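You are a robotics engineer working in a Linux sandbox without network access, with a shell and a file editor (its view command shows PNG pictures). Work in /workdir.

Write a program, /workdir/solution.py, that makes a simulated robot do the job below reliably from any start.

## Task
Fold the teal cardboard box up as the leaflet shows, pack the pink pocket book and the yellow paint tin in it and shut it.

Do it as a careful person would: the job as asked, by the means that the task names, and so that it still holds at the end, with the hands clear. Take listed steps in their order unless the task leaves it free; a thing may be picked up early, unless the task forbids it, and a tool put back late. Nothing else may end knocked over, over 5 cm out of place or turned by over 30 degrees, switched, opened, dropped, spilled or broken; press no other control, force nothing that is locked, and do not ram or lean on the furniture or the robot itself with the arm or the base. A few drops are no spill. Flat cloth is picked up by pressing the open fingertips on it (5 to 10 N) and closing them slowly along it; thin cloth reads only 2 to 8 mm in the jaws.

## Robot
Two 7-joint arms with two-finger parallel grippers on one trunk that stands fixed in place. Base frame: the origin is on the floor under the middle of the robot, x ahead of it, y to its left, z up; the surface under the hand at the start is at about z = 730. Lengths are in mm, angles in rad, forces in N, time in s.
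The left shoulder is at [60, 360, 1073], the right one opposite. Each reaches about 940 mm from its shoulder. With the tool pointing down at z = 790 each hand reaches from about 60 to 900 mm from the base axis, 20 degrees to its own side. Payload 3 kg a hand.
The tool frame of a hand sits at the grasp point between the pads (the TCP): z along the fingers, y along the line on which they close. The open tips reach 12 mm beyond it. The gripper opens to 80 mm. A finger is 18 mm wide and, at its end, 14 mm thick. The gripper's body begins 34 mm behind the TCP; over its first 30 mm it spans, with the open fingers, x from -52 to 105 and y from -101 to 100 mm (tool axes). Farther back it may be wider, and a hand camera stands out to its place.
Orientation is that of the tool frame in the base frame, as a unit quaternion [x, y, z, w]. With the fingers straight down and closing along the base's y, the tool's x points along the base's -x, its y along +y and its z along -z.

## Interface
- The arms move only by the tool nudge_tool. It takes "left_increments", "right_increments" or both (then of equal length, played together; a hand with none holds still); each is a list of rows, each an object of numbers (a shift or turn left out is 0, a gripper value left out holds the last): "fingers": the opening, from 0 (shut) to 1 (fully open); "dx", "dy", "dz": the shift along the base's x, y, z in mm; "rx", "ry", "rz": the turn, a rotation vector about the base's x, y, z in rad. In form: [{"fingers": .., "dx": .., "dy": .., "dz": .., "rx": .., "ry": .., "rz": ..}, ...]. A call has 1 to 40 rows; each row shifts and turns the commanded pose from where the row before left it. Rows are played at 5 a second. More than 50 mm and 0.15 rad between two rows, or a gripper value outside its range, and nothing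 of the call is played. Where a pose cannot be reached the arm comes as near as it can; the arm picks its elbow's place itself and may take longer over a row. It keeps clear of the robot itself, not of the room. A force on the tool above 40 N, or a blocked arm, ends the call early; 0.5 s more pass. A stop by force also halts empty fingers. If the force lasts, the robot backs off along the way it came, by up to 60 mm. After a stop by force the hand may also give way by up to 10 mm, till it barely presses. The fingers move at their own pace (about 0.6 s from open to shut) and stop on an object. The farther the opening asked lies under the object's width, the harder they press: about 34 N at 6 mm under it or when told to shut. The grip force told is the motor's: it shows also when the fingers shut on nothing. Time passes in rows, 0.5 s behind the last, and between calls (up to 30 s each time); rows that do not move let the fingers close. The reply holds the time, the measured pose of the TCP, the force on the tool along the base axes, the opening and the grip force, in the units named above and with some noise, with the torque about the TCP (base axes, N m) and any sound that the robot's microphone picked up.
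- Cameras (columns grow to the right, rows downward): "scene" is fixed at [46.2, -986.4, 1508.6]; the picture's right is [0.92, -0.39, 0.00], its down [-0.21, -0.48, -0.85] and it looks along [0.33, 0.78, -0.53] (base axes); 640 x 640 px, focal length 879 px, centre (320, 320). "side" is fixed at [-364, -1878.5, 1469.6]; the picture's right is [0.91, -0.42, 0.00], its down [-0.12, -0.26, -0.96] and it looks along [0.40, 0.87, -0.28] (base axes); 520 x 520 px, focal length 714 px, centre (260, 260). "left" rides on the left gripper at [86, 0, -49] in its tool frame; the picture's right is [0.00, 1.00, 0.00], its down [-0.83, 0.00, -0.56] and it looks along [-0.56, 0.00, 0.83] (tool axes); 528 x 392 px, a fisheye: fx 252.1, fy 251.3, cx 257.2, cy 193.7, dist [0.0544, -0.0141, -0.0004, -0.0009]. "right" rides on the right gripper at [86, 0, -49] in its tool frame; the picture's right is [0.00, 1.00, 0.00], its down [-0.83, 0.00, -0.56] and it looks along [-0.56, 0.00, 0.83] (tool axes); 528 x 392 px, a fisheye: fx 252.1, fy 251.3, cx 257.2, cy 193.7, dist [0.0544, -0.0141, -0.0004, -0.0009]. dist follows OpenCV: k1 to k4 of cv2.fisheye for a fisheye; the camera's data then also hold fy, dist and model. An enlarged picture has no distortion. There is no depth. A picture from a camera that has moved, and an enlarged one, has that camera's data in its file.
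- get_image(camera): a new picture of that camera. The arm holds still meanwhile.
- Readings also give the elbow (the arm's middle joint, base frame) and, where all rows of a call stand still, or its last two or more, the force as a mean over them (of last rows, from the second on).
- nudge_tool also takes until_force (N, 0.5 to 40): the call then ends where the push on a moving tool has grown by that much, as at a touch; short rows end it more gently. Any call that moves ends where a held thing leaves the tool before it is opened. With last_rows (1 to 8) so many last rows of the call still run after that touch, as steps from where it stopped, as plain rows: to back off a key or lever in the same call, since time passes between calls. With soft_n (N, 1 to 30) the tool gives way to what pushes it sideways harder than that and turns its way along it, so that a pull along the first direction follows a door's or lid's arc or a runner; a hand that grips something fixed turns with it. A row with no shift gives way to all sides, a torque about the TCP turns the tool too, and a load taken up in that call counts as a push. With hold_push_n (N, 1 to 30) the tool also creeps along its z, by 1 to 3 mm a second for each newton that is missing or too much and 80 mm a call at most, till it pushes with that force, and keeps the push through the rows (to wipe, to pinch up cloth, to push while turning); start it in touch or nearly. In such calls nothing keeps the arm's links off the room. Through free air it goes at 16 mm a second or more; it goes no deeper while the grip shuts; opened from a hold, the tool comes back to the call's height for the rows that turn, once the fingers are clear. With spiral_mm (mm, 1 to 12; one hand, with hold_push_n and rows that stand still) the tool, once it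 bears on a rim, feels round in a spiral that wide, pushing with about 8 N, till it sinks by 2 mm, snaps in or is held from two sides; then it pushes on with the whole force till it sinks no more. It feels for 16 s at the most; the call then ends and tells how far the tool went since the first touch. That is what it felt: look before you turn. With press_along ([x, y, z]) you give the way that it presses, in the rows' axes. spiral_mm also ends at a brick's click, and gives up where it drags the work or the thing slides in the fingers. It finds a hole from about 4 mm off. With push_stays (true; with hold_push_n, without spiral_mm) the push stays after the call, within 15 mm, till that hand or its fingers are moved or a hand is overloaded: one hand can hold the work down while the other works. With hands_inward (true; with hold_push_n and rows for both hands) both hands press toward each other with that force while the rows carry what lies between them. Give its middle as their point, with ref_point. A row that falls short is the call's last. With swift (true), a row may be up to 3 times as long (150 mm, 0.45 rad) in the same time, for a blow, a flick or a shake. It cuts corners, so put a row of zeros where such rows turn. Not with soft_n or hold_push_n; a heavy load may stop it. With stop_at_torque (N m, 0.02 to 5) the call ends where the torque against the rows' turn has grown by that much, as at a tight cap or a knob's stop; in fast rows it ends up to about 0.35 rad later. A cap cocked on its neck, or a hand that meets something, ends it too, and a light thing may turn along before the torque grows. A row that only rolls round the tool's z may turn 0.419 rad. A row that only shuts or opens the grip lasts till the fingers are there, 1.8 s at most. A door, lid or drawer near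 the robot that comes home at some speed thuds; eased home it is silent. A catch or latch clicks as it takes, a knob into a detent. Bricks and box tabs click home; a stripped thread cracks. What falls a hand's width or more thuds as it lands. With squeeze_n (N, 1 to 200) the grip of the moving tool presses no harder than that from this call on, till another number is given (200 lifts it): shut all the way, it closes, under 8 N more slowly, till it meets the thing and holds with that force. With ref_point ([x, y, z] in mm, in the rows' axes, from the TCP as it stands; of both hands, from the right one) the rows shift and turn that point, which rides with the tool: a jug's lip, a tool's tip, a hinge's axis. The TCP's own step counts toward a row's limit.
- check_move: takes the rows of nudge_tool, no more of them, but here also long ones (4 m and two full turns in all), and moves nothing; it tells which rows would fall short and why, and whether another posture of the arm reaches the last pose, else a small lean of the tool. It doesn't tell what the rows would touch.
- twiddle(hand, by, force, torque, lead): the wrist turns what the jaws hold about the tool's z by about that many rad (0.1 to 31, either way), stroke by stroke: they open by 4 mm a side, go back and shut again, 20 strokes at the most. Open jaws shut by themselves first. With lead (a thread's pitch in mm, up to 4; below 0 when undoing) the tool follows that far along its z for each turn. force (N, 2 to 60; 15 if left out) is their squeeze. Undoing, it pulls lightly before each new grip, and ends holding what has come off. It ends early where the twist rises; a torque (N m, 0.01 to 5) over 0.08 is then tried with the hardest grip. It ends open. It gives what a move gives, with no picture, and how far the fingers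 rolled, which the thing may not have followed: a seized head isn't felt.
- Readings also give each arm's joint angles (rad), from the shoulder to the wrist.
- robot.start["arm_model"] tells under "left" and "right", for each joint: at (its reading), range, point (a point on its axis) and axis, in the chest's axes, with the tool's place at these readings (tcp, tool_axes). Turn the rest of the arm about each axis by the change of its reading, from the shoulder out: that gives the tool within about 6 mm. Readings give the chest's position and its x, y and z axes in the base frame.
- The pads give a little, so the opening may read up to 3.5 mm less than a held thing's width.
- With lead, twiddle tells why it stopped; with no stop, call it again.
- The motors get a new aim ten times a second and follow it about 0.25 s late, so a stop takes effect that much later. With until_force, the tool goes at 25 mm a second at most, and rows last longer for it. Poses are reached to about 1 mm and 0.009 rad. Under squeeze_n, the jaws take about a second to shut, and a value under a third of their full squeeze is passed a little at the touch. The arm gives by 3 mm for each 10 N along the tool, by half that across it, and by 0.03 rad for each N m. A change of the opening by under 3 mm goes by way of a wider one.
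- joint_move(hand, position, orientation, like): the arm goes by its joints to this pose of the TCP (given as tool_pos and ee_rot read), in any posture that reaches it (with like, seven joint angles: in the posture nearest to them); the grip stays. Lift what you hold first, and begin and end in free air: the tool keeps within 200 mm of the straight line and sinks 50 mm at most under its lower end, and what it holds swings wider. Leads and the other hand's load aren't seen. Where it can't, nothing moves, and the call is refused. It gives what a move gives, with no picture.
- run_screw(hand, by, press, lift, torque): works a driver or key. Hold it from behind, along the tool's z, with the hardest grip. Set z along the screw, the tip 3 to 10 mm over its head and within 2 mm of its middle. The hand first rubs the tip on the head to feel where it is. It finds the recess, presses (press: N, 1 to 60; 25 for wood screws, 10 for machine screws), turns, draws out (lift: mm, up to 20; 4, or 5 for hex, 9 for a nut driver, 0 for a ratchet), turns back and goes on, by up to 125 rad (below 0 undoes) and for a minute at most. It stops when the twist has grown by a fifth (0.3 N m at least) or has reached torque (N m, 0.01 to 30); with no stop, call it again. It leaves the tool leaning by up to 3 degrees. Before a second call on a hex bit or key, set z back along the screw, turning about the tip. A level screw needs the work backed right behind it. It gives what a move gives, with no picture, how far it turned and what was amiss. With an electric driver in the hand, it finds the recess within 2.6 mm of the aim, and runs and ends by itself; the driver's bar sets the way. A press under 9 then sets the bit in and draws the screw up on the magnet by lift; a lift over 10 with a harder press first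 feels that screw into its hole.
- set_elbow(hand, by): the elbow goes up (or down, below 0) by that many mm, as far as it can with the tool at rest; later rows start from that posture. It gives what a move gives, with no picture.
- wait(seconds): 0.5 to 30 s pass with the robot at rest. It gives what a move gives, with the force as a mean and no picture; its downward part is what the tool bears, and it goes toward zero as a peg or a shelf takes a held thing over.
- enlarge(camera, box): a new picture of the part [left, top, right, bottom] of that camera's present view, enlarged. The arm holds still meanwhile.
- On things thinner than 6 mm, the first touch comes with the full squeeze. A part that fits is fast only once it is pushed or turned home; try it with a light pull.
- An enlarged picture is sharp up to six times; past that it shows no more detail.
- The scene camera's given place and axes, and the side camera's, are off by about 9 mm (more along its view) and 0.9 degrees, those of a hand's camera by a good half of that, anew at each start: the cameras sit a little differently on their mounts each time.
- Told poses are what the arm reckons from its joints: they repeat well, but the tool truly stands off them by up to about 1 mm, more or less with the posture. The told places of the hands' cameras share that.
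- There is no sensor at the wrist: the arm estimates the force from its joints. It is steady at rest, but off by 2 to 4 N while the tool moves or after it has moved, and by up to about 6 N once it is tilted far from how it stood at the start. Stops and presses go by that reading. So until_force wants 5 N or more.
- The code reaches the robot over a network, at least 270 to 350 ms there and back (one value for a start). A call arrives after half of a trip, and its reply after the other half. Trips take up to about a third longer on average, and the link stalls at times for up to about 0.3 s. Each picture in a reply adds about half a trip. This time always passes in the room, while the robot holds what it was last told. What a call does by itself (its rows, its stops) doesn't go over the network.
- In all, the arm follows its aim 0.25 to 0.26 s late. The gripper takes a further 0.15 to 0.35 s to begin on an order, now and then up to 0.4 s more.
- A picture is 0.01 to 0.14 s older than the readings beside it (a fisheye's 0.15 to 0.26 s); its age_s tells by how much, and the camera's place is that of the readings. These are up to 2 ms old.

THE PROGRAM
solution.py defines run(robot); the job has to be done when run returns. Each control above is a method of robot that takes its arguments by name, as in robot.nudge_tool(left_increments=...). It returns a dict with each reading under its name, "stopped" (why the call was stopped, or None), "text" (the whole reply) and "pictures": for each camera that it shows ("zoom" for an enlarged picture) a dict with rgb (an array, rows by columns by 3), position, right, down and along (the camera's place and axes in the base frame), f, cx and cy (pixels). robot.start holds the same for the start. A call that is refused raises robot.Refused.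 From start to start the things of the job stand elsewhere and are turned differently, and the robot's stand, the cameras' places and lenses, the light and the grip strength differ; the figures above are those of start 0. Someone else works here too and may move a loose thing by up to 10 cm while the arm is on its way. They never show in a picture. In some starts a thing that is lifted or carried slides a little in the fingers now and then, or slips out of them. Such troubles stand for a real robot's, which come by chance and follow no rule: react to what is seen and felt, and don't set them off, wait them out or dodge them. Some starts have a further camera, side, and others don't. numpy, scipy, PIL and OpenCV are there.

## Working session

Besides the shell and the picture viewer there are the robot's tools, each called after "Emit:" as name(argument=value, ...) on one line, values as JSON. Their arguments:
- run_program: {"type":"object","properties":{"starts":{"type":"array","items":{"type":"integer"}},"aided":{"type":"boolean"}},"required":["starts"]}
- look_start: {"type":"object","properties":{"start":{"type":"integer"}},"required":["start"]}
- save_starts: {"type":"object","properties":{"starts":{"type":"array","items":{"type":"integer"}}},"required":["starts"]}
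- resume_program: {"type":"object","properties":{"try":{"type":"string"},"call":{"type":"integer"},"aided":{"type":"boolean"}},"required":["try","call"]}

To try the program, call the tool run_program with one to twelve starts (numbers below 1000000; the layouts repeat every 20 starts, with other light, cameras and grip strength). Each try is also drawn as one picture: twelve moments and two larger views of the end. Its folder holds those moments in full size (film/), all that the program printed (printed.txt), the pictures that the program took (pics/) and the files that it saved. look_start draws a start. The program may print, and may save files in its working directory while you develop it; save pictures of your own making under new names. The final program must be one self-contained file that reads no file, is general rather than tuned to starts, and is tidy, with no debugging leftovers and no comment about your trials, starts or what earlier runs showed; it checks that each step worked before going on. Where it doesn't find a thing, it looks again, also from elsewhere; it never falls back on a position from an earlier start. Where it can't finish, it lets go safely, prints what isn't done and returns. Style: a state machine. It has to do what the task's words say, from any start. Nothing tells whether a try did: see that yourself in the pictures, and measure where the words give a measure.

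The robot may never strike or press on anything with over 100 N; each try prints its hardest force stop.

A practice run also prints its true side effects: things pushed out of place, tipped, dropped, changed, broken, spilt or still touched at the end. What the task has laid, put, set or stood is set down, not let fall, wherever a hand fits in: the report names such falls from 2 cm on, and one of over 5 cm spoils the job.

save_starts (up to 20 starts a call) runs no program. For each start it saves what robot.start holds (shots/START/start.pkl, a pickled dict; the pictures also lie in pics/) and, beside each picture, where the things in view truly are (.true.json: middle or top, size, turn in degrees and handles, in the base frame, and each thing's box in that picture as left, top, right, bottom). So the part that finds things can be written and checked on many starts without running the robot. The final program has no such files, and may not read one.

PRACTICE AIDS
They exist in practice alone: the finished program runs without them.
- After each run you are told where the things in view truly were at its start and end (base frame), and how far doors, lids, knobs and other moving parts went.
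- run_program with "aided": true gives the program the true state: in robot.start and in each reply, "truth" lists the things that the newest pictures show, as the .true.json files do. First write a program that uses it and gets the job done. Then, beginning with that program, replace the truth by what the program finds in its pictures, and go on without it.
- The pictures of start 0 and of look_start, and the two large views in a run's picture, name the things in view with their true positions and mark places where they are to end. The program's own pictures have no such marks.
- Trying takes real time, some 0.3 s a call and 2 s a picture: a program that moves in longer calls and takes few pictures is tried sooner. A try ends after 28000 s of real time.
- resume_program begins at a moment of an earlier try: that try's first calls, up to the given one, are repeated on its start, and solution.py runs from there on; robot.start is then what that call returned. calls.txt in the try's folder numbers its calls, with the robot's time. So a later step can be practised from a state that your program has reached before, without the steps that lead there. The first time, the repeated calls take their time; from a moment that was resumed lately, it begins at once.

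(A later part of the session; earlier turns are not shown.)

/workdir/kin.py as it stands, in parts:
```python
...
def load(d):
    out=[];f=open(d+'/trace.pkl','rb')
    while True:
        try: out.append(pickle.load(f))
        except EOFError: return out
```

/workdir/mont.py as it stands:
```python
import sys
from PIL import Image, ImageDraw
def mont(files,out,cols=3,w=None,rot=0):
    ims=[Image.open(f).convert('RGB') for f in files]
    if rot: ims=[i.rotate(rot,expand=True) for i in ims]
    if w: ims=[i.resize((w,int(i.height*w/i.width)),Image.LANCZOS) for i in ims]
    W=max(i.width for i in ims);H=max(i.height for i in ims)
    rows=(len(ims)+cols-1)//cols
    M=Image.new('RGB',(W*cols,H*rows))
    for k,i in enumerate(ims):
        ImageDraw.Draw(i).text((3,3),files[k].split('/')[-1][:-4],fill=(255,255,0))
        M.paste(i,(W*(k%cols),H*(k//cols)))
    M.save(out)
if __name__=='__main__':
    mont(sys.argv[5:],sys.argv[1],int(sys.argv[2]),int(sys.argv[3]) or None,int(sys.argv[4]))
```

```bash
cd /workdir; ls; ls src; ls runs | tail -5; cat src/ylib.py
```

```text
clear.py
gaps.py
kin.py
l.sh
last.sh
m.sh
mk.sh
mock.py
mont.py
pics
runs
shots
solution.py
src
start0
tmp
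e1.py
e10.py
e11.py
e12.py
e13.py
e14.py
e15.py
e16.py
e17.py
e18.py
e19.py
e2.py
e20.py
e21.py
e22.py
e23.py
e3.py
e4.py
e5.py
e6.py
e7.py
e8.py
e9.py
s1.py
s2.py
s3.py
s4.py
xlib.py
ylib.py
058_start16
059_start16
060_start16
061_start16
062_start16
import numpy as np, pickle, time, re
from scipy.spatial.transform import Rotation as Rot
from PIL import Image
LOG=open('log.txt','w');TRACE=open('trace.pkl','wb')
def log(*a):
    print(*a,file=LOG,flush=True)
np.set_printoptions(precision=1,suppress=True,linewidth=200)
def V(*a): return np.array(a,float)
def unit(v): v=np.array(v,float); return v/np.linalg.norm(v)
def rot(axis,deg): return Rot.from_rotvec(unit(axis)*np.radians(deg)).as_matrix()
def cs(d): return np.cos(np.radians(d))
def sn(d): return np.sin(np.radians(d))
X,Y,Z=np.eye(3)
TIP=12.2
def aim(cam,lx=0,ly=0):
    """fingers down, camera toward azimuth cam; body leaning lx deg toward +x and ly deg toward +y (roll first, then pitch about the closing line)"""
    x=V(cs(cam),sn(cam),0);z=-Z;y=np.cross(z,x)
    l=V(lx,ly,0)
    return rot(np.cross(Z,y),l@y)@rot(np.cross(Z,x),l@x)@np.stack([x,y,z],1)
def pad(R,w,side):
    """lowest corner of the pad on that side (work-frame direction)"""
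    return V(-8.3*np.clip(R[2,0]*20,-1,1),np.sign(R[:,1]@side)*w/2,TIP)
def low(R):
    return V(-8.3*np.clip(R[2,0]*20,-1,1),0,TIP)
def P(at,R,w=None,ref=None):
    ref=low(R) if ref is None else V(*ref)
    return (V(*at)-R@ref,R,w)
class Rig:
    """hands are 'f' (front wall's side) and 'b' (lid's side); poses in the box frame"""
    def __init__(s,robot):
        s.robot=robot;s.r=robot.start;s.T={};s.A0={};s.n=0;s.t0=time.time()
        s.note(s.r);s.locate()
        s.cmd={};s.sync()
        s.cams=dict(robot.start.get('pictures') or {})
    def locate(s):
        b=s.T['box'];c=V(*b['centre']);yaw=b['yaw']
        M={'left side':(-81.5,0),'right side':(81.5,0),'front wall':(0,-76.6),'back wall':(0,76.7)}
        if abs(s.T.get('back wall',{}).get('now',9))<1: 
            M['lid']=(0,124.6)
            if abs(s.T.get('lid',{}).get('now',9))<1: M['lid flap']=(0,267.6)
        if abs(s.T.get('front wall',{}).get('now',9))<1: M['wall top']=(0,-124.6);M['inner wall']=(0,-131.3)
        a=[0j]+[complex(*M[k]) for k in M if k in s.fresh];q=[complex(*c[:2])]+[complex(*s.T[k]['pivot'][:2]) for k in M if k in s.fresh]
        a=np.array(a);q=np.array(q)
        e=np.sum((q-q.mean())*np.conj(a-a.mean()))+3000*np.exp(1j*np.radians(yaw));e/=abs(e);o=q.mean()-e*a.mean()
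        yaw=np.degrees(np.angle(e))
        s.c=V(o.real,o.imag,730);s.flip=abs(yaw)>90
        s.R=rot(Z,yaw)@np.diag([-1 if s.flip else 1,1,1]);s.M=np.diag([1,-1 if s.flip else 1,1])
        s.H={'f':'left','b':'right'} if s.flip else {'f':'right','b':'left'}
    def base(s,h): h=s.H[h];return V(*s.r[h+'_tool_pos']),Rot.from_quat(s.r[h+'_ee_rot']).as_matrix()
    def inbox(s,p,R): return s.R.T@(p-s.c),s.R.T@R@s.M
    def meas(s,h): return s.inbox(*s.base(h))
    def at(s,h): return s.inbox(*s.cmd[h])
    def point(s,h,ref): p,R=s.meas(h);return p+R@V(*ref)
    def sync(s,*hs):
        for h in hs or 'fb': s.cmd[h]=s.base(h)
    def force(s,h): return s.R.T@V(*s.r[s.H[h]+'_force'])
    def width(s,h): return s.r[s.H[h]+'_width']
    def a(s,n): return s.T[n]['now']
    def note(s,r):
        s.r={**s.r,**r}
        s.fresh=set()
        for t in r.get('truth',[]):
            n=t['name'].replace('teal cardboard box','').strip() or 'box'
            s.T[n]=t;s.fresh.add(n)
    def call(s,name,**k):
        r=getattr(s.robot,name)(**k);s.n+=1;s.note(r)
        pickle.dump((name,k,{a:b for a,b in r.items() if a!='pictures'}),TRACE);TRACE.flush()
        return r
    def angles(s):
        o=[]
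        for n in sorted(s.fresh):
            t=s.T[n]
            if 'now' in t and abs(t['now'])>.5: o.append('%s=%.0f'%(''.join(w[0] for w in n.split()),t['now']))
        b=s.T['box']
        return 'box %s y%.0f t%.0f '%(np.round(s.R.T@(V(*b['centre'])-s.c)).astype(int),b['yaw'],b['tilt'])+' '.join(o)
    def show(s,tag,hands='fb'):
        o='%d %s:'%(s.n,tag)
        for h in hands:
            o+=' %s e%s F%s w%.1f'%(h,s.meas(h)[0]-s.at(h)[0],np.round(s.force(h)).astype(int),s.width(h))
        ex=[l for l in s.r['text'].split('\n') if not l.startswith(('left_','right_','left joints','right joints','clock','chest','head','stops so','hardest','taken'))]
        log(o,'|',s.angles(),*ex)
    def play(s,paths,**kw):
        n=max(len(p) for p in paths.values());i=0;tries=0
        while i<n:
            args={};aims={}
            for h,Q in paths.items():
                Q=list(Q)+[Q[-1]]*(n-len(Q));rows=[];aims[h]=[]
                p0,R0=s.cmd[h]
                for p,R,w in Q[i:i+40]:
                    p=s.c+s.R@p;R=s.R@R@s.M
                    d=p-p0;rv=Rot.from_matrix(R@R0.T).as_rotvec()
                    d*=min(1,49.9/(np.linalg.norm(d)+1e-9));rv*=min(1,.149/(np.linalg.norm(rv)+1e-9))
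                    row=dict(zip(('dx','dy','dz','rx','ry','rz'),map(float,[*d,*rv])))
                    if w is not None: row['fingers']=float(np.clip(w/80,0,1))
                    rows.append(row);p0,R0=p0+d,Rot.from_rotvec(rv).as_matrix()@R0
                args[s.H[h]+'_increments']=rows;s.cmd[h]=(p0,R0)
            r=s.call('nudge_tool',**args,**kw)
            m=re.search(r'\(row (\d+):.*short by',r['text'])
            k=re.search(r'stopped in row (\d+).*(held thing|passed its limit)',r['text'])
            if k and tries<5:
                tries+=1;s.show('LEFT')
                for h in 'fb': paths.setdefault(h,[(*s.at(h),None)])
                s.sync();i+=int(k[1])-1;continue
            if m and tries<3:
                tries+=1;s.show('SHORT');s.sync();i+=int(m[1])-1;continue
            if r['stopped'] or m:
                getattr(s,'lenient',0) or s.show('STOP');s.sync()
                if 'until_force' not in kw and not getattr(s,'lenient',0): raise SystemExit
                break
            i+=40
        return r
    def line(s,a,b,w=None,step=40,turn=.13):
        rv=Rot.from_matrix(b[1]@a[1].T).as_rotvec()
        n=max(1,int(np.ceil(max(np.linalg.norm(b[0]-a[0])/step,np.linalg.norm(rv)/turn))))
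        return [(a[0]+(b[0]-a[0])*k/n,Rot.from_rotvec(rv*k/n).as_matrix()@a[1],w) for k in range(1,n+1)]
    def go(s,f=None,b=None,step=40,turn=.13,**opts):
        paths={}
        for h,W in(('f',f),('b',b)):
            if W is None: continue
            a=s.at(h);Q=[]
            if isinstance(W,tuple): W=[W]
            st=step
            for wp in W:
                if np.isscalar(wp): st=wp;continue
                Q+=s.line(a,wp,wp[2],st,turn);a=wp
            paths[h]=Q
        return s.play(paths,**opts)
    def up(s,h,d=(0,0,60),w=None):
        p,R=s.at(h);return (p+V(*d),R,w)
    def wait(s,t): s.call('wait',seconds=t)
    def snap(s,tag,cam='scene',at=(0,0,20),half=150):
        if at is None: p=s.call('get_image',camera=s.H.get(cam,cam))['pictures'][s.H.get(cam,cam)]
        else:
            if cam not in s.cams: s.cams[cam]=s.call('get_image',camera=cam)['pictures'][cam]
            c=s.cams[cam];d=s.c+s.R@V(*at)-c['position'];z=d@c['along']
            u=d@c['right']/z*c['f']+c['cx'];v=d@c['down']/z*c['f']+c['cy'];k=half*c['f']/z
            W=c['rgb'].shape[1]
            u=np.clip(u,k,W-k);v=np.clip(v,k,W-k)
            p=s.call('enlarge',camera=cam,box=[int(u-k),int(v-k),int(u+k),int(v+k)])['pictures']['zoom']
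        Image.fromarray(p['rgb']).save('s%03d_%s.png'%(s.n,tag))
        return p
SG={'f':-1,'b':1};OT={'f':'b','b':'f'}
```

```bash
cd /workdir; cat src/s2.py; cat src/s3.py; cat src/e23.py; cat mk.sh; cat m.sh; cat l.sh
```

```text
SH=6
def az(d): return np.degrees(np.arctan2(d[1],d[0]))
def outer(R,d,w=SH): return pad(R,27+w,d)
def down(F,z0,z1): return [40,F(z0+30),12,F(z0+7),3,F(z0+1),1.5,F(z1)]
def press(x,y,R,w=60,high=40,deep=-8):
    H=lambda z:P((x,y,z),R,w)
    return [H(high)]+down(H,3,deep)
def pick(g,h,hinge,d,L,R,ref,other=None,pre=5,top=50,w=SH,high=40,release=True):
    hinge=V(*hinge,0);o=OT[h]
    def F(r,z): return P(hinge+d*r+Z*z,R,w,ref)
    def rz(): p=g.point(h,ref)-hinge;return V(p@d,p[2])
    k=max(0,0.3*(g.R@d)[0])
    g.go(**{h:[F(L+5,high)]+down(lambda z:F(L+5,z),0,-2)},**({o:other} if other else {}))
    z0=rz()[1];zc=z0-.2
    for attempt in range(3):
        g.go(**{h:[F(L+5,zc),2,F(L,zc),1.5,F(L-pre,zc-k*pre)]});g.show('edge');e,z=rz();log('z0 %.1f edge %.1f %.1f'%(z0,e,z))
        def arc(a,p): return F(e-L+(L-p)*cs(a)+1.5*sn(a),z0+(L-p)*sn(a)-k*p*cs(a)+1.5*(1-cs(a)))
        g.go(**{h:[arc(a,pre) for a in np.linspace(2,top,13)]});g.show('picked')
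        ok=(g.meas(h)[0]-g.at(h)[0])@d>1.3
        if ok and not release: return e,z0
        g.go(**{h:[arc(top*a,pre/2) for a in(.85,.7,.55)]+[F(e+2,z0+L*.35),F(e+5,z0+L*.35 if ok else 3)]});g.show('rest')
        if ok: return e,z0
        zc-=.7
    return e,z0

def over(g,h,hinge,d,L,R,ref,top,hold,ov=9,a0=18,pre=4):
    hinge=V(*hinge)
    def F(r,z): return P(hinge+d*r+Z*z,R,SH,ref)
    def at(a,p=0):
        if a<87: return F((L-p)*cs(a)+1.5*sn(a),max(2.5,1.5+(L-p)*sn(a)-1.5*cs(a)-ov))
        return F((L-ov)*cs(a)+1.5*sn(a),1.5+(L-ov)*sn(a)-1.5*cs(a))
    g.go(**{h:[at(a0,-6),3,at(a0),40]+[at(a,np.interp(a,(30,75),(pre,0))) for a in np.arange(a0,top,7)]+[at(top)]});g.show('over')
    if hold: g.wait(hold);g.show('held')
    g.go(**{h:[at(a) for a in np.linspace(top-10,.42*top-8,8)]+[F(L*cs(.42*top-8)+3,L+14)]});g.show('end')
def fold(g,h,sx,hx,y,L,top,hold,other=None):
    s=SG[h];R=aim(90*s,-5*sx,12*s)
    e,z0=pick(g,h,(hx*sx,y),sx*X,L,R,outer(R,-sx*X),other)
    R=aim(90*s,0,12*s)
    over(g,h,((hx+e+1-L)*sx,y,z0),sx*X,L,R,outer(R,-sx*X),top,hold)
def grip_wall(g,h,sx,y=38,z=16):
    s=SG[h];R=aim(90*s,3*sx,12*s);H=lambda z,w:P((sx*(81.5+z*.05),y*s,z),R,w)
    return [H(62,26),15,H(z,26),H(z,0),H(z,0),H(z,0),H(z,0)]
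def let_go(g,h,w=26):
    p,R=g.at(h);return [(p,R,w)]*4+[15,(p+(0,0,max(0,75-p[2])),R,w),40]
def ear(g,h,sx,top=158,hold=2):
    sy=SG[h];R=aim(90*sy,0,8*sy)
    def at(a,z=30,gap=0):
        u=V(-sx*sn(a),sy*cs(a),0);n=V(sx*cs(a),sy*sn(a),0)
        return P(V(sx*83,sy*73,z)+40*u+n*(gap+1.5+17*abs(cs(a))+9*abs(sn(a))),R,SH,(0,0,TIP))
    g.go(**{h:[at(-15,62,8),12,at(-15,30,8),40]+[at(a) for a in np.linspace(-10,90,9)]});g.show('ear90')
    g.go(**{h:[at(a) for a in np.linspace(100,top,7)]+[at(top)]*int(hold*5)});g.show('ear')
    g.go(**{h:[at(a) for a in np.linspace(top-15,70,6)]+[at(70,62)]});g.show('rest')
def front(g,x=-56):
    RB=aim(0,6);R=aim(180,-6,4)
    g.go(f=[g.up('f',(0,-40,30)),P((x,-200,80),R,SH)],b=[g.up('b',(30,40,30)),P((0,75,90),RB,78)])
    e,z0=pick(g,'f',(x,-76.6),-Y,103.4,R,outer(R,Y),press(0,75,RB,78,high=70),pre=3.5,top=30)
    R=aim(180,-6);W=52;dy=103.4-e-1
    def F(y,z,w=W): return P((x,y+dy,z),R,w,pad(R,w,Y))
    def arc(a,p=0): return F(-76.6-(103.4-p)*cs(a)-1.5*sn(a)-14,max(3,(103.4-p)*sn(a)-11))
    def top(b,rho=34):
        H=V(-76.6+6.7*sn(b/2),49.5+6.7*cs(b/2));c=H+rho*V(sn(b),cs(b))+1.5*V(-cs(b),sn(b));return c
    g.go(f=[arc(10,-10)]*4+[4,arc(10),40]+[arc(a,np.interp(a,(10,60),(1,4))) for a in range(14,91,5)]);g.show('90')
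    g.go(f=[F(*(top(b,40)-(14,0))) for b in range(20,91,10)]);g.show('top90');g.snap('top90',half=120)
    for b,w in((105,54),(120,48),(135,38),(150,28),(165,19)):
        g.go(f=F(*top(b),w),step=4);g.show('top%d'%b)
    g.snap('165',half=120)
    p=F(*top(180),9.7);g.go(f=[4,p]+[(p[0],R,0)]*5);g.show('pinch')
    g.go(f=let_go(g,'f',30),b=[4,g.up('b',(0,0,12)),40,g.up('b',(0,0,90))]);g.show('done')
TOP,LEAN=137,20
def run(robot):
    g=Rig(robot);g.cmd['f']=(g.cmd['f'][0]-V(.7,1,10.6),g.cmd['f'][1])
    R=aim(90,0,3);W=30
    g.go(b=[g.up('b',(0,10,20)),P((-25,320,70),R,W)])
    def F(y,z,x=-25): return P((x,y,z),R,W,(-9,0,TIP))
    def at(a,H,L,ov=9,p=0,**k):
        if a<87: return F(H[0]+(L-p)*cs(a)+1.5*sn(a),max(2.5,H[1]+(L-p)*sn(a)-1.5*cs(a)-ov),**k)
        return F(H[0]+(L-ov)*cs(a)+1.5*sn(a),H[1]+(L-ov)*sn(a)-1.5*cs(a),**k)
    H=(267.6,1.5)
    g.go(b=[at(44,H,40,p=-8),3,at(44,H,40),40]+[at(a,H,40) for a in np.linspace(50,TOP,18)]);g.show('over','b')
    g.wait(6)
    Rf=aim(-90,0,-LEAN)
    g.go(b=[at(a,H,40) for a in np.linspace(TOP-8,55,8)]+[F(295,70)]);g.show('rest','b')
    g.go(f=[4,g.up('f',(0,0,14)),40,g.up('f',(0,0,90)),P((-96,-80,85),Rf,78)])
    g.locate()
    g.go(f=down(lambda z:P((-96,-75.2,z),Rf,78,(0,0,TIP)),52,45));g.show('hold','f')
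    def G(t,w,d=22):
        Q=aim(90,0,-t*.55);return P((-76,76.7+153*cs(t)-(d+9)*sn(t),1.5+(153+t/30)*sn(t)+(d+9)*cs(t)),Q,w,(0,0,3))
    g.go(b=[G(0,26,65),15,G(0,26)]+[G(0,0)]*5,squeeze_n=15)
    g.go(b=[G(t,0) for t in np.linspace(3,62,16)]+[G(t,0) for t in np.linspace(56,32,5)]+[G(32,26)]*4+[15,G(32,26,70)])
    def arc(a,p): return F(76.7+(192.4-p)*cs(a),1.5+191*sn(a)-14,34)
    def lid(a,back=0):
        r=np.interp(a,(120,150),(132,105));return F(76.7+back+r*cs(a)+1.5*sn(a),49.4+r*sn(a)-1.5*cs(a),34)
    g.go(b=[F(290,150,34),arc(14,-12),5,arc(14,0),40]+[arc(a,0) for a in np.linspace(17,90,20)]+[lid(a) for a in np.linspace(94,140,10)]);g.show('140','b')
    for a in(146,152,156,160,164,170,176,180,183):
        g.go(b=lid(a),step=4);g.show(str(a),'b')
        if g.force('b')[2]>12: break
    g.wait(15)
    g.go(b=[2,g.up('b',(0,0,15)),40,g.up('b',(0,50,100))]);g.show('off','b')
    g.go(f=[4,g.up('f',(0,0,14)),40,g.up('f',(60,-60,90))]);g.show('off','f')
    g.wait(30);g.go(b=g.up('b',(0,0,1)));g.show('later','b')
#!/bin/bash
cd /workdir; cat $(for f in "$@"; do echo src/$f.py; done) > solution.py; python3 mock.py 2>&1 | tail -5
#!/bin/bash
cd /workdir; W=260 ./l.sh $@ | sed -E 's/ (iw|lbe|ls|rbe|rfe|lfe|rs|wt|fw)=(8[5-9]|9[0-2])//g'
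#!/bin/bash
cd /workdir; W=${W:-190} ./last.sh $@; D=$(ls -d runs/* | tail -1); python3 clear.py $D; tail -1 $D/calls.txt
```

```bash
cd /workdir; ls tmp pics start0/pics shots/16 shots/16/pics; cat mock.py; cat clear.py; cat last.sh; cat kin.py
```

```text
pics:

shots/16:
pics
start.pkl

shots/16/pics:
000_left.json
000_left.png
000_left.true.json
000_right.json
000_right.png
000_right.true.json
000_scene.json
000_scene.png
000_scene.true.json
000_side.json
000_side.png
000_side.true.json

start0/pics:
000_left.json
000_left.png
000_right.json
000_right.png
000_scene.json
000_scene.png
000_side.json
000_side.png

tmp:
a.png
b.png
comp.py
g1.py
geo.py
m0.png
m12.png
m18.png
m6.png
ov.py
rect.png
rect.py
rect0.png
sil.py
summ.py
top.py
"""dry run of solution.py against a kinematic stand-in, to catch Python errors and arm conflicts"""
import sys,os,pickle,runpy,glob,json,numpy as np
from scipy.spatial.transform import Rotation as Rot
sys.path.insert(0,'/workdir')
import kin,clear
st=pickle.load(open('/workdir/shots/16/start.pkl','rb'))
tr=json.load(open('/workdir/shots/16/pics/000_scene.true.json'))['things']
st=dict(st,truth=tr)
if os.environ.get('FROM'):
    d,i=os.environ['FROM'].split(':');st.update(kin.load(glob.glob('/workdir/runs/%s*'%d)[0])[int(i)-1][2])
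have={t['name'] for t in st['truth']}
for t in st['truth']:
    if t['name'].endswith('back wall') and os.environ.get('BW'): t['now']=90
for n in('left back ear','left lid wing','right lid wing'):
    if 'teal cardboard box '+n not in have: st['truth'].append({'name':'teal cardboard box '+n,'now':0,'pivot':[0,0,0]})
class R:
    class Refused(Exception): pass
    def __init__(s): s.start=st;s.s={k:v for k,v in s.start.items() if k!='pictures'};s.s.update(text='',stopped=None);s.t=0;s.n=0;s.out=[]
    def nudge_tool(s,**k):
        n=max(len(k.get(h+'_increments',[])) for h in('left','right'));best=(999,);s.n+=1
        for i in range(n):
            for h in('left','right'):
                if h+'_increments' not in k: continue
                w=k[h+'_increments'][i]
                s.s[h+'_tool_pos']=np.array(s.s[h+'_tool_pos'])+[w.get(a,0) for a in('dx','dy','dz')]
                Q=Rot.from_rotvec([w.get(a,0) for a in('rx','ry','rz')])*Rot.from_quat(s.s[h+'_ee_rot']);s.s[h+'_ee_rot']=Q.as_quat()
                if 'fingers' in w: s.s[h+'_width']=80*w['fingers']
                s.s[h+'_joint angles'],e=kin.ik(h,s.s[h+'_joint angles'],s.s[h+'_tool_pos'],Q.as_matrix())
                if e>2e-3 and i==n-1: s.out.append('c%d %s unreachable'%(s.n,h))
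            if i%3==2 or i==n-1: best=min(best,clear.gap(s.s['left_joint angles'],s.s['left_width'],s.s['right_joint angles'],s.s['right_width']))
        if best[0]<float(os.environ.get('GAP',25)): s.out.append('c%d %.0f %s/%s'%(s.n,*best))
        s.t+=.9+.2*n
        return dict(s.s)
    def wait(s,seconds): s.t+=seconds;s.n+=1;return dict(s.s)
    def get_image(s,camera): s.n+=1;return {'pictures':{camera:st['pictures'].get(camera,st['pictures']['scene'])},'text':'','stopped':None}
    def enlarge(s,camera,box): s.n+=1;return {'pictures':{'zoom':st['pictures']['scene']},'text':'','stopped':None}
os.makedirs('/tmp/mock',exist_ok=True);os.chdir('/tmp/mock')
r=R();runpy.run_path('/workdir/solution.py')['run'](r);print('mock ok, %.0f s'%r.t,'; '.join(r.out))
print(np.round(r.s['left_joint angles'],2).tolist(),np.round(r.s['right_joint angles'],2).tolist())
from kin import *
from scipy.spatial.distance import cdist
def caps(a,b,r,d=12):
    a,b=np.array(a,float),np.array(b,float);n=int(np.linalg.norm(b-a)/d)+2
    return np.c_[np.linspace(a,b,n),np.full(n,r)]
def boxs(lo,hi,r=8):
    ax=[np.linspace(l+r,h-r,max(1,int((h-l-2*r)/9)+2)) for l,h in zip(lo,hi)]
    P=np.stack(np.meshgrid(*ax),-1).reshape(-1,3)
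    k=np.zeros(len(P),bool)
    for i in range(3): k|=(P[:,i]==ax[i][0])|(P[:,i]==ax[i][-1])
    return np.c_[P[k],np.full(k.sum(),r)]
PARTS=[('elbow',3,caps((0,0,-60),(0,0,60),60)),('fore',4,np.r_[caps((0,0,-330),(0,0,-190),55),caps((0,40,-170),(0,85,-60),40)]),('bulge',4,caps((0,55,0),(0,85,0),49)),
 ('l6',5,caps((0,0,0),(80,0,0),49)),('wrist',6,caps((0,0,-45),(0,0,75),46)),('pilot',6,caps((0,0,78),(0,60,78),28)),
 ('body',7,np.r_[boxs((-20,-101,-60),(20,101,-34)),boxs((-27,-101,-100),(27,101,-52),14)]),('block',7,boxs((-52,-15,-82),(-25,15,-44))),
 ('cam',7,np.r_[caps((25,0,-85),(85,0,-72),9),caps((91,-4,-67),(91,4,-67),17)])]
def cloud(h,q,w):
    F=frames(h,q);o=[];n=[]
    fing=np.concatenate([np.r_[caps((0,s*(w/2+7),4),(0,s*(w/2+7),-4),8.5),caps((0,s*(w/2+9),-8),(0,s*(w/2+15),-26),10)] for s in(-1,1)])
    for name,i,S in PARTS+[('finger',7,fing)]:
        if h=='left' and name in('fore','bulge','pilot'): S=S*[1,-1,1,1]
        o.append(np.c_[S[:,:3]@F[i][:3,:3].T+F[i][:3,3],S[:,3]]);n+=[name]*len(S)
    return np.concatenate(o),n
def gap(ql,wl,qr,wr):
    a,na=cloud('left',ql,wl);b,nb=cloud('right',qr,wr)
    D=cdist(a[:,:3],b[:,:3])-a[:,3:]-b[:,3];i,j=np.unravel_index(D.argmin(),D.shape)
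    return D[i,j],na[i],nb[j]
if __name__=='__main__':
    import sys
    for d in sys.argv[1:]:
        try: tr=load(d)
        except Exception: continue
        o=[(*gap(r['left_joint angles'],r['left_width'],r['right_joint angles'],r['right_width']),i+1,'other arm' in r['text'],bool(r['stopped'])) for i,(n,k,r) in enumerate(tr) if 'left_width' in r]
        if o: print(d,'min %.0f %s %s call %d'%min(o)[:4],['%.0f %s %s c%d %s'%(*x[:4],'guard' if x[4] else 'stop') for x in o if x[4] or x[5]][:4])
#!/bin/bash
# shows the log of the newest run and builds a montage of its snaps
cd /workdir; D=$(ls -d runs/* | tail -1); echo $D; cut -c1-${W:-230} $D/log.txt | tr -s ' '
ls $D/s[0-9]*.png >/dev/null 2>&1 && python3 mont.py tmp/a.png ${1:-3} ${2:-450} 0 $D/s[0-9]*.png
import numpy as np,pickle
from scipy.spatial.transform import Rotation as Rot
np.set_printoptions(precision=2,suppress=True,linewidth=200)
A=[0,0,0,82.5,-82.5,0,88];D=[333,0,316,0,384,0,0];AL=np.array([0,-1,1,1,-1,1,1])*np.pi/2
LO=np.array([-2.862,-1.728,-2.862,.105,-2.862,-.576,-3.648]);HI=np.array([2.862,1.728,2.862,3.037,2.862,3.124,2.077])
def std(h,q):
    s=1 if h=='right' else -1
    return np.array([s*q[0],q[1],s*q[2],-q[3],s*q[4],np.pi-q[5],s*q[6]])
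def frames(h,q):
    T=np.eye(4);T[:3,3]=(60,-360 if h=='right' else 360,740);out=[]
    for a,d,al,t in zip(A,D,AL,std(h,q)):
        ca,sa,c,s=np.cos(al),np.sin(al),np.cos(t),np.sin(t)
        T=T@np.array([[c,-s,0,a],[s*ca,c*ca,-sa,-d*sa],[s*sa,c*sa,ca,d*ca],[0,0,0,1]]);out.append(T)
    out.append(T@np.array([[-1,0,0,0],[0,-1,0,0],[0,0,1,207],[0,0,0,1.]]))
    return out
def ik(h,q,p,R,it=30,W=np.ones(7)):
    q=np.array(q,float);s=1 if h=='right' else -1;sg=np.array([s,1,s,-1,s,-1,s])
    for _ in range(it):
        F=frames(h,q);T=F[-1]
        e=np.r_[(p-T[:3,3])/1000,Rot.from_matrix(R@T[:3,:3].T).as_rotvec()]
        if np.abs(e).max()<1e-4:break
        J=np.array([np.r_[np.cross(f[:3,2],T[:3,3]-f[:3,3])/1000,f[:3,2]] for f in F[:7]]).T*sg*W
        q=np.clip(q+W*(J.T@np.linalg.solve(J@J.T+1e-5*np.eye(6),e)),LO,HI)
    return q,np.abs(e).max()
def load(d):
    out=[];f=open(d+'/trace.pkl','rb')
    while True:
        try: out.append(pickle.load(f))
        except EOFError: return out
```

View /workdir/start0/pics/000_scene.png

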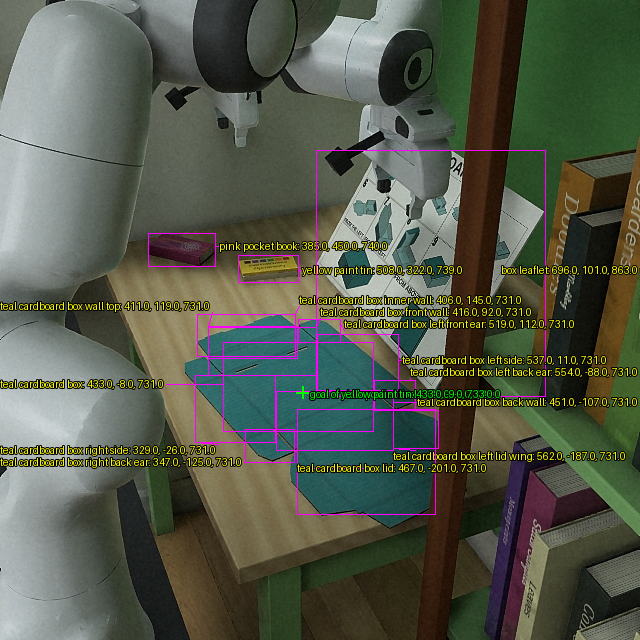

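```bash
cd /workdir; ls runs | head -20; ls runs/001* runs/001*/pics runs/002* runs/002*/pics; python3 -c "
from PIL import Image
for f in ['tmp/rect.png','tmp/rect0.png','tmp/b.png']: print(f, Image.open(f).size)"; cat tmp/rect.py
```

```text
002_start12
003_start0
004_start6
005_start6
006_start6
007_start6
008_start6
009_start6
010_start16
011_start16
012_start16
013_start16
014_start16
015_start16
016_start16
017_start16
018_start16
019_start16
020_start16
021_start16
runs/002_start12:
calls.txt
film
film.png
pics
printed.txt
sc.png
solution.py

runs/002_start12/pics:
000_left.json
000_left.png
000_right.json
000_right.png
000_scene.json
000_scene.png
000_side.json
000_side.png
002_scene.json
002_scene.png
tmp/rect.png (1590, 900)
tmp/rect0.png (1590, 900)
tmp/b.png (1800, 1800)
import pickle,numpy as np,cv2
out=pickle.load(open('runs/003_start0/out.pkl','rb'))
print(out[-1]['text'][-400:])
c=np.array([433,-8,733.]);a=np.radians(-170)
R=np.array([[np.cos(a),-np.sin(a),0],[np.sin(a),np.cos(a),0],[0,0,1]])
k=3
ys=np.arange(-200,330,1/k);xs=np.arange(-150,150,1/k)
Y,X=np.meshgrid(ys,xs)
P=np.stack([X,Y,0*X],-1)@R.T+c
acc=np.zeros(X.shape+(3,));w=np.zeros(X.shape)
for r in out[2:]:
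    p=r['pictures']['zoom']
    print({a:b if a!='rgb' else b.shape for a,b in p.items()})
    d=P-p['position'];z=d@p['along']
    u=(d@p['right'])/z*p['f']+p['cx']-.5;v=(d@p['down'])/z*p['f']+p['cy']-.5
    im=cv2.remap(p['rgb'],u.astype('f4'),v.astype('f4'),cv2.INTER_CUBIC)
    h,ww=p['rgb'].shape[:2]
    m=(u>2)&(v>2)&(u<ww-3)&(v<h-3)
    acc+=im*m[...,None];w+=m
im=np.clip(acc/np.maximum(w,1)[...,None]*1.8,0,255).astype('u1')
cv2.imwrite('tmp/rect0.png',im[...,::-1])
for y in range(-200,330,20):
    cv2.line(im,((y+200)*k,0),((y+200)*k,12),(255,255,0));cv2.putText(im,str(y),((y+200)*k-12,24),0,.4,(255,255,0))
for x in range(-140,150,20):
    cv2.line(im,(0,(x+150)*k),(12,(x+150)*k),(255,255,0));cv2.putText(im,str(x),(14,(x+150)*k+4),0,.4,(255,255,0))
cv2.imwrite('tmp/rect.png',im[...,::-1])ls: cannot access 'runs/001*': No such file or directory
ls: cannot access 'runs/001*/pics': No such file or directory
```

```bash
cd /workdir; python3 - <<'E'
import kin,glob,json
tr=kin.load(glob.glob('runs/061*')[0])
r=tr[-1][2]
for t in r['truth']: print(json.dumps(t)[:420])
E
cat runs/061*/log.txt | cut -c1-260; cat runs/062*/log.txt | cut -c1-260
```

```text
{"name": "teal cardboard box", "centre": [494.0, -55.0, 731.0], "size": [163.0, 153.0, 3.0], "yaw": 4.0, "tilt": 0, "foot_top_z": [730.0, 733.0]}
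{"name": "pink pocket book", "centre": [451.0, 388.0, 740.0], "size": [110.0, 54.0, 21.0], "yaw": 88.0, "tilt": 0, "foot_top_z": [730.0, 751.0]}
{"name": "teal cardboard box inside", "top": [494.0, -54.0, 733.0], "size": [136.0, 116.0], "yaw": 4.0}
{"name": "yellow paint tin", "centre": [569.0, 335.0, 739.0], "size": [100.0, 48.0, 19.0], "yaw": -33.0, "tilt": 0, "foot_top_z": [730.0, 749.0]}
{"name": "teal cardboard box lid flap", "centre": [495.0, -63.0, 878.0], "handles": [[495.0, -73.0, 870.0]], "moves": "turns", "axis": [1.0, 0.07, 0.0], "pivot": [494.0, -48.0, 890.0], "now": 92.0, "shut_open": [90.0, 0.0]}
{"name": "teal cardboard box lid", "centre": [491.0, -5.0, 833.0], "moves": "turns", "axis": [1.0, 0.07, 0.0], "pivot": [488.0, 38.0, 776.0], "now": 58.4, "shut_open": [90.0, 0.0]}
{"name": "teal cardboard box right lid wing", "centre": [568.0, -16.0, 825.0], "handles": [[568.0, -34.0, 825.0]], "moves": "turns", "axis": [-0.04, 0.6, -0.8], "pivot": [568.0, 0.0, 833.0], "now": 92.6, "shut_open": [90.0, 0.0]}
{"name": "teal cardboard box left side", "centre": [412.0, -61.0, 756.0], "moves": "turns", "axis": [-0.07, 1.0, 0.0], "pivot": [413.0, -61.0, 731.0], "now": 89.5, "shut_open": [90.0, 0.0]}
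{"name": "teal cardboard box wall top", "centre": [499.0, -128.0, 780.0], "moves": "turns", "axis": [-1.0, -0.07, 0.0], "pivot": [499.0, -132.0, 779.0], "now": 87.2, "shut_open": [90.0, 0.0]}
{"name": "teal cardboard box front wall", "centre": [499.0, -132.0, 756.0], "moves": "turns", "axis": [-1.0, -0.07, 0.0], "pivot": [499.0, -132.0, 731.0], "now": 90.1, "shut_open": [90.0, 0.0]}
{"name": "teal cardboard box left lid wing", "centre": [415.0, -26.0, 825.0], "handles": [[416.0, -44.0, 825.0]], "moves": "turns", "axis": [0.04, -0.6, 0.8], "pivot": [414.0, -10.0, 833.0], "now": 89.7, "shut_open": [90.0, 0.0]}
{"name": "teal cardboard box right back ear", "centre": [544.0, 22.0, 756.0], "handles": [[523.0, 21.0, 752.0]], "moves": "turns", "axis": [0.01, 0.0, 1.0], "pivot": [571.0, 23.0, 756.0], "now": 88.1, "shut_open": [90.0, 0.0]}
{"name": "teal cardboard box right side", "centre": [576.0, -50.0, 756.0], "moves": "turns", "axis": [0.07, -1.0, 0.0], "pivot": [575.0, -50.0, 732.0], "now": 89.5, "shut_open": [90.0, 0.0]}
{"name": "teal cardboard box back wall", "centre": [488.0, 30.0, 754.0], "moves": "turns", "axis": [1.0, 0.07, 0.0], "pivot": [489.0, 21.0, 732.0], "now": 68.9, "shut_open": [90.0, 0.0]}
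{"name": "teal cardboard box left back ear", "centre": [435.0, 15.0, 756.0], "handles": [[455.0, 17.0, 746.0]], "moves": "turns", "axis": [0.01, 0.0, -1.0], "pivot": [408.0, 12.0, 756.0], "now": 88.1, "shut_open": [90.0, 0.0]}
{"name": "box leaflet", "centre": [812.0, -33.0, 863.0], "size": [420.0, 193.0, 265.0], "yaw": -80.0, "tilt": 0, "foot_top_z": [730.0, 995.0]}
1 hold: f e[0.5 0.4 6.1] F[-3  1 18] w77.5 b e[-0.2 -0.2  0.2] F[1 3 0] w30.5 | box [0 0 2] y4 t0 bw=-1 fw=89 lbe=85 llw=93 ls=89 lf=92 rbe=86 rlw=93 rs=89 wt=87
2 pinch: f e[0.8 0.7 6.1] F[-2 -1 18] w77.3 b e[0.2 0.2 0.4] F[1 0 0] w2.9 | box [0 0 2] y4 t0 fw=89 lbe=85 llw=90 ls=89 lf=92 rbe=86 rlw=93 rs=89 wt=87
3 62: f e[ 1.5 -0.2  6. ] F[-2 -1 17] w77.5 b e[0.3 1.3 0.2] F[0 5 0] w2.9 | box [1 0 4] y4 t2 bw=53 fw=90 lbe=87 llw=90 ls=89 l=7 lf=92 rbe=87 rlw=93 rs=89 wt=87
4 rest: f e[1.9 0.6 6.2] F[ 0 -2 17] w77.8 b e[-0.   0.3 -0.2] F[1 2 0] w25.9 | box [1 0 2] y4 t0 bw=16 fw=89 lbe=86 llw=90 ls=89 l=-1 lf=92 rbe=87 rlw=93 rs=89 wt=87
5 90: f e[1.9 0.  6. ] F[-1 -1 18] w77.5 b e[0.  0.1 0.1] F[ 1  1 -1] w30.0 | box [ 2 -1  3] y4 t1 bw=81 fw=90 lbe=89 llw=90 ls=89 l=11 lf=92 rbe=89 rlw=93 rs=89 wt=87
6 160: f e[2.  0.4 6. ] F[-1  0 17] w77.8 b e[ 0.3  0.3 -0.3] F[2 3 2] w30.0 | box [ 2 -1  2] y4 t0 bw=90 fw=89 lbe=90 llw=90 ls=89 l=70 lf=98 rbe=90 rlw=93 rs=89 wt=87
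7 164: b e[0.5 0.4 0. ] F[0 1 2] w30.0 | box [ 2 -1  2] y4 t0 bw=90 fw=89 lbe=90 llw=90 ls=89 l=74 lf=100 rbe=90 rlw=93 rs=89 wt=87
8 168: b e[ 0.4 -0.1 -0. ] F[1 0 0] w30.0 | box [ 2 -1  1] y4 t0 bw=90 fw=90 lbe=90 llw=90 ls=89 l=78 lf=98 rbe=90 rlw=93 rs=89 wt=87
9 172: b e[ 0.5  0.1 -0.4] F[2 0 1] w30.0 | box [ 2 -1  1] y4 t0 bw=90 fw=89 lbe=90 llw=90 ls=89 l=82 lf=97 rbe=90 rlw=93 rs=89 wt=87
10 177: b e[ 1.   0.4 -0.2] F[ 3  2 -1] w30.0 | box [2 0 1] y4 t0 bw=89 fw=90 lbe=90 llw=90 ls=89 l=88 lf=94 rbe=90 rlw=93 rs=89 wt=87
11 180: b e[0.6 0.4 0.6] F[2 3 2] w29.8 | box [2 0 1] y4 t0 bw=89 fw=90 lbe=90 llw=90 ls=89 l=91 lf=92 rbe=90 rlw=93 rs=89 wt=87
12 182: b e[0.5 0.2 1. ] F[2 2 3] w30.0 | box [2 0 1] y4 t0 bw=90 fw=90 lbe=90 llw=90 ls=90 l=93 lf=92 rbe=90 rlw=93 rs=90 wt=87
13 184: b e[ 0.6 -0.5  4.4] F[ 0  3 10] w30.0 | box [2 0 1] y4 t0 bw=91 fw=90 lbe=91 llw=90 ls=90 l=92 lf=93 rbe=91 rlw=93 rs=90 wt=87
14 off: f e[2.  0.1 5.8] F[ 0 -2 16] w78.0 b e[-0.4 -0.1 -0.2] F[ 2  1 -1] w30.0 | box [2 0 1] y4 t0 bw=69 fw=90 lbe=88 llw=90 ls=90 l=58 lf=92 rbe=88 rlw=93 rs=90 wt=87
2 over: b e[0.4 0.2 1.2] F[2 4 3] w30.5 | box [0 0 2] y4 t0 fw=89 lbe=85 llw=93 ls=89 lf=136 rbe=86 rlw=93 rs=89 wt=87
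4 rest: b e[ 0.4 -0.2 -0.1] F[ 1  1 -1] w30.5 | box [0 0 2] y4 t0 fw=89 lbe=85 llw=93 ls=89 lf=80 rbe=86 rlw=93 rs=89 wt=87
6 hold: f e[1.1 0.3 5.4] F[-3 -2 16] w77.0 | box [0 0 2] y4 t0 fw=89 lbe=85 llw=93 ls=89 lf=80 rbe=86 rlw=93 rs=89 wt=87
10 140: b e[ 0.6  0.2 -0.5] F[1 1 1] w30.0 | box [2 0 2] y4 t0 bw=90 fw=89 lbe=90 llw=90 ls=89 l=50 lf=80 rbe=90 rlw=93 rs=89 wt=87
11 146: b e[ 1.1 -0.5  0.1] F[ 1 -1  0] w29.8 | box [2 0 1] y4 t0 bw=90 fw=89 lbe=90 llw=90 ls=89 l=56 lf=80 rbe=90 rlw=93 rs=89 wt=87
12 152: b e[ 1.1 -0.1  0.1] F[1 1 0] w30.0 | box [2 0 1] y4 t0 bw=90 fw=89 lbe=90 llw=90 ls=89 l=62 lf=80 rbe=90 rlw=93 rs=89 wt=87
13 156: b e[1.6 1.8 4.9] F[-1 10 10] w30.0 | box [2 0 1] y4 t0 bw=90 fw=89 lbe=90 llw=90 ls=89 l=62 lf=79 rbe=90 rlw=93 rs=89 wt=87
14 160: b e[1.8 2.7 9.5] F[-4 19 22] w30.0 | box [ 3 -1  1] y3 t0 bw=90 fw=89 lbe=90 llw=90 ls=89 l=64 lf=74 rbe=90 rlw=93 rs=89 wt=87
16 off: b e[ 0.9 -0.3 -0.7] F[ 1  1 -1] w29.8 | box [ 4 -1  1] y2 t0 bw=59 fw=91 lbe=87 llw=90 ls=89 l=42 lf=79 rbe=87 rlw=93 rs=89 wt=87
17 off: f e[ 0.3 -0.4  0.7] F[-1  1  0] w78.0 | box [4 0 1] y2 t0 bw=58 fw=89 lbe=87 llw=90 ls=89 l=41 lf=80 rbe=87 rlw=93 rs=89 wt=87
19 later: b e[ 0.9 -0.4 -0.6] F[2 1 0] w30.0 | box [4 0 1] y2 t0 bw=58 fw=89 lbe=87 llw=90 ls=89 l=41 lf=81 rbe=87 rlw=93 rs=89 wt=87
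```

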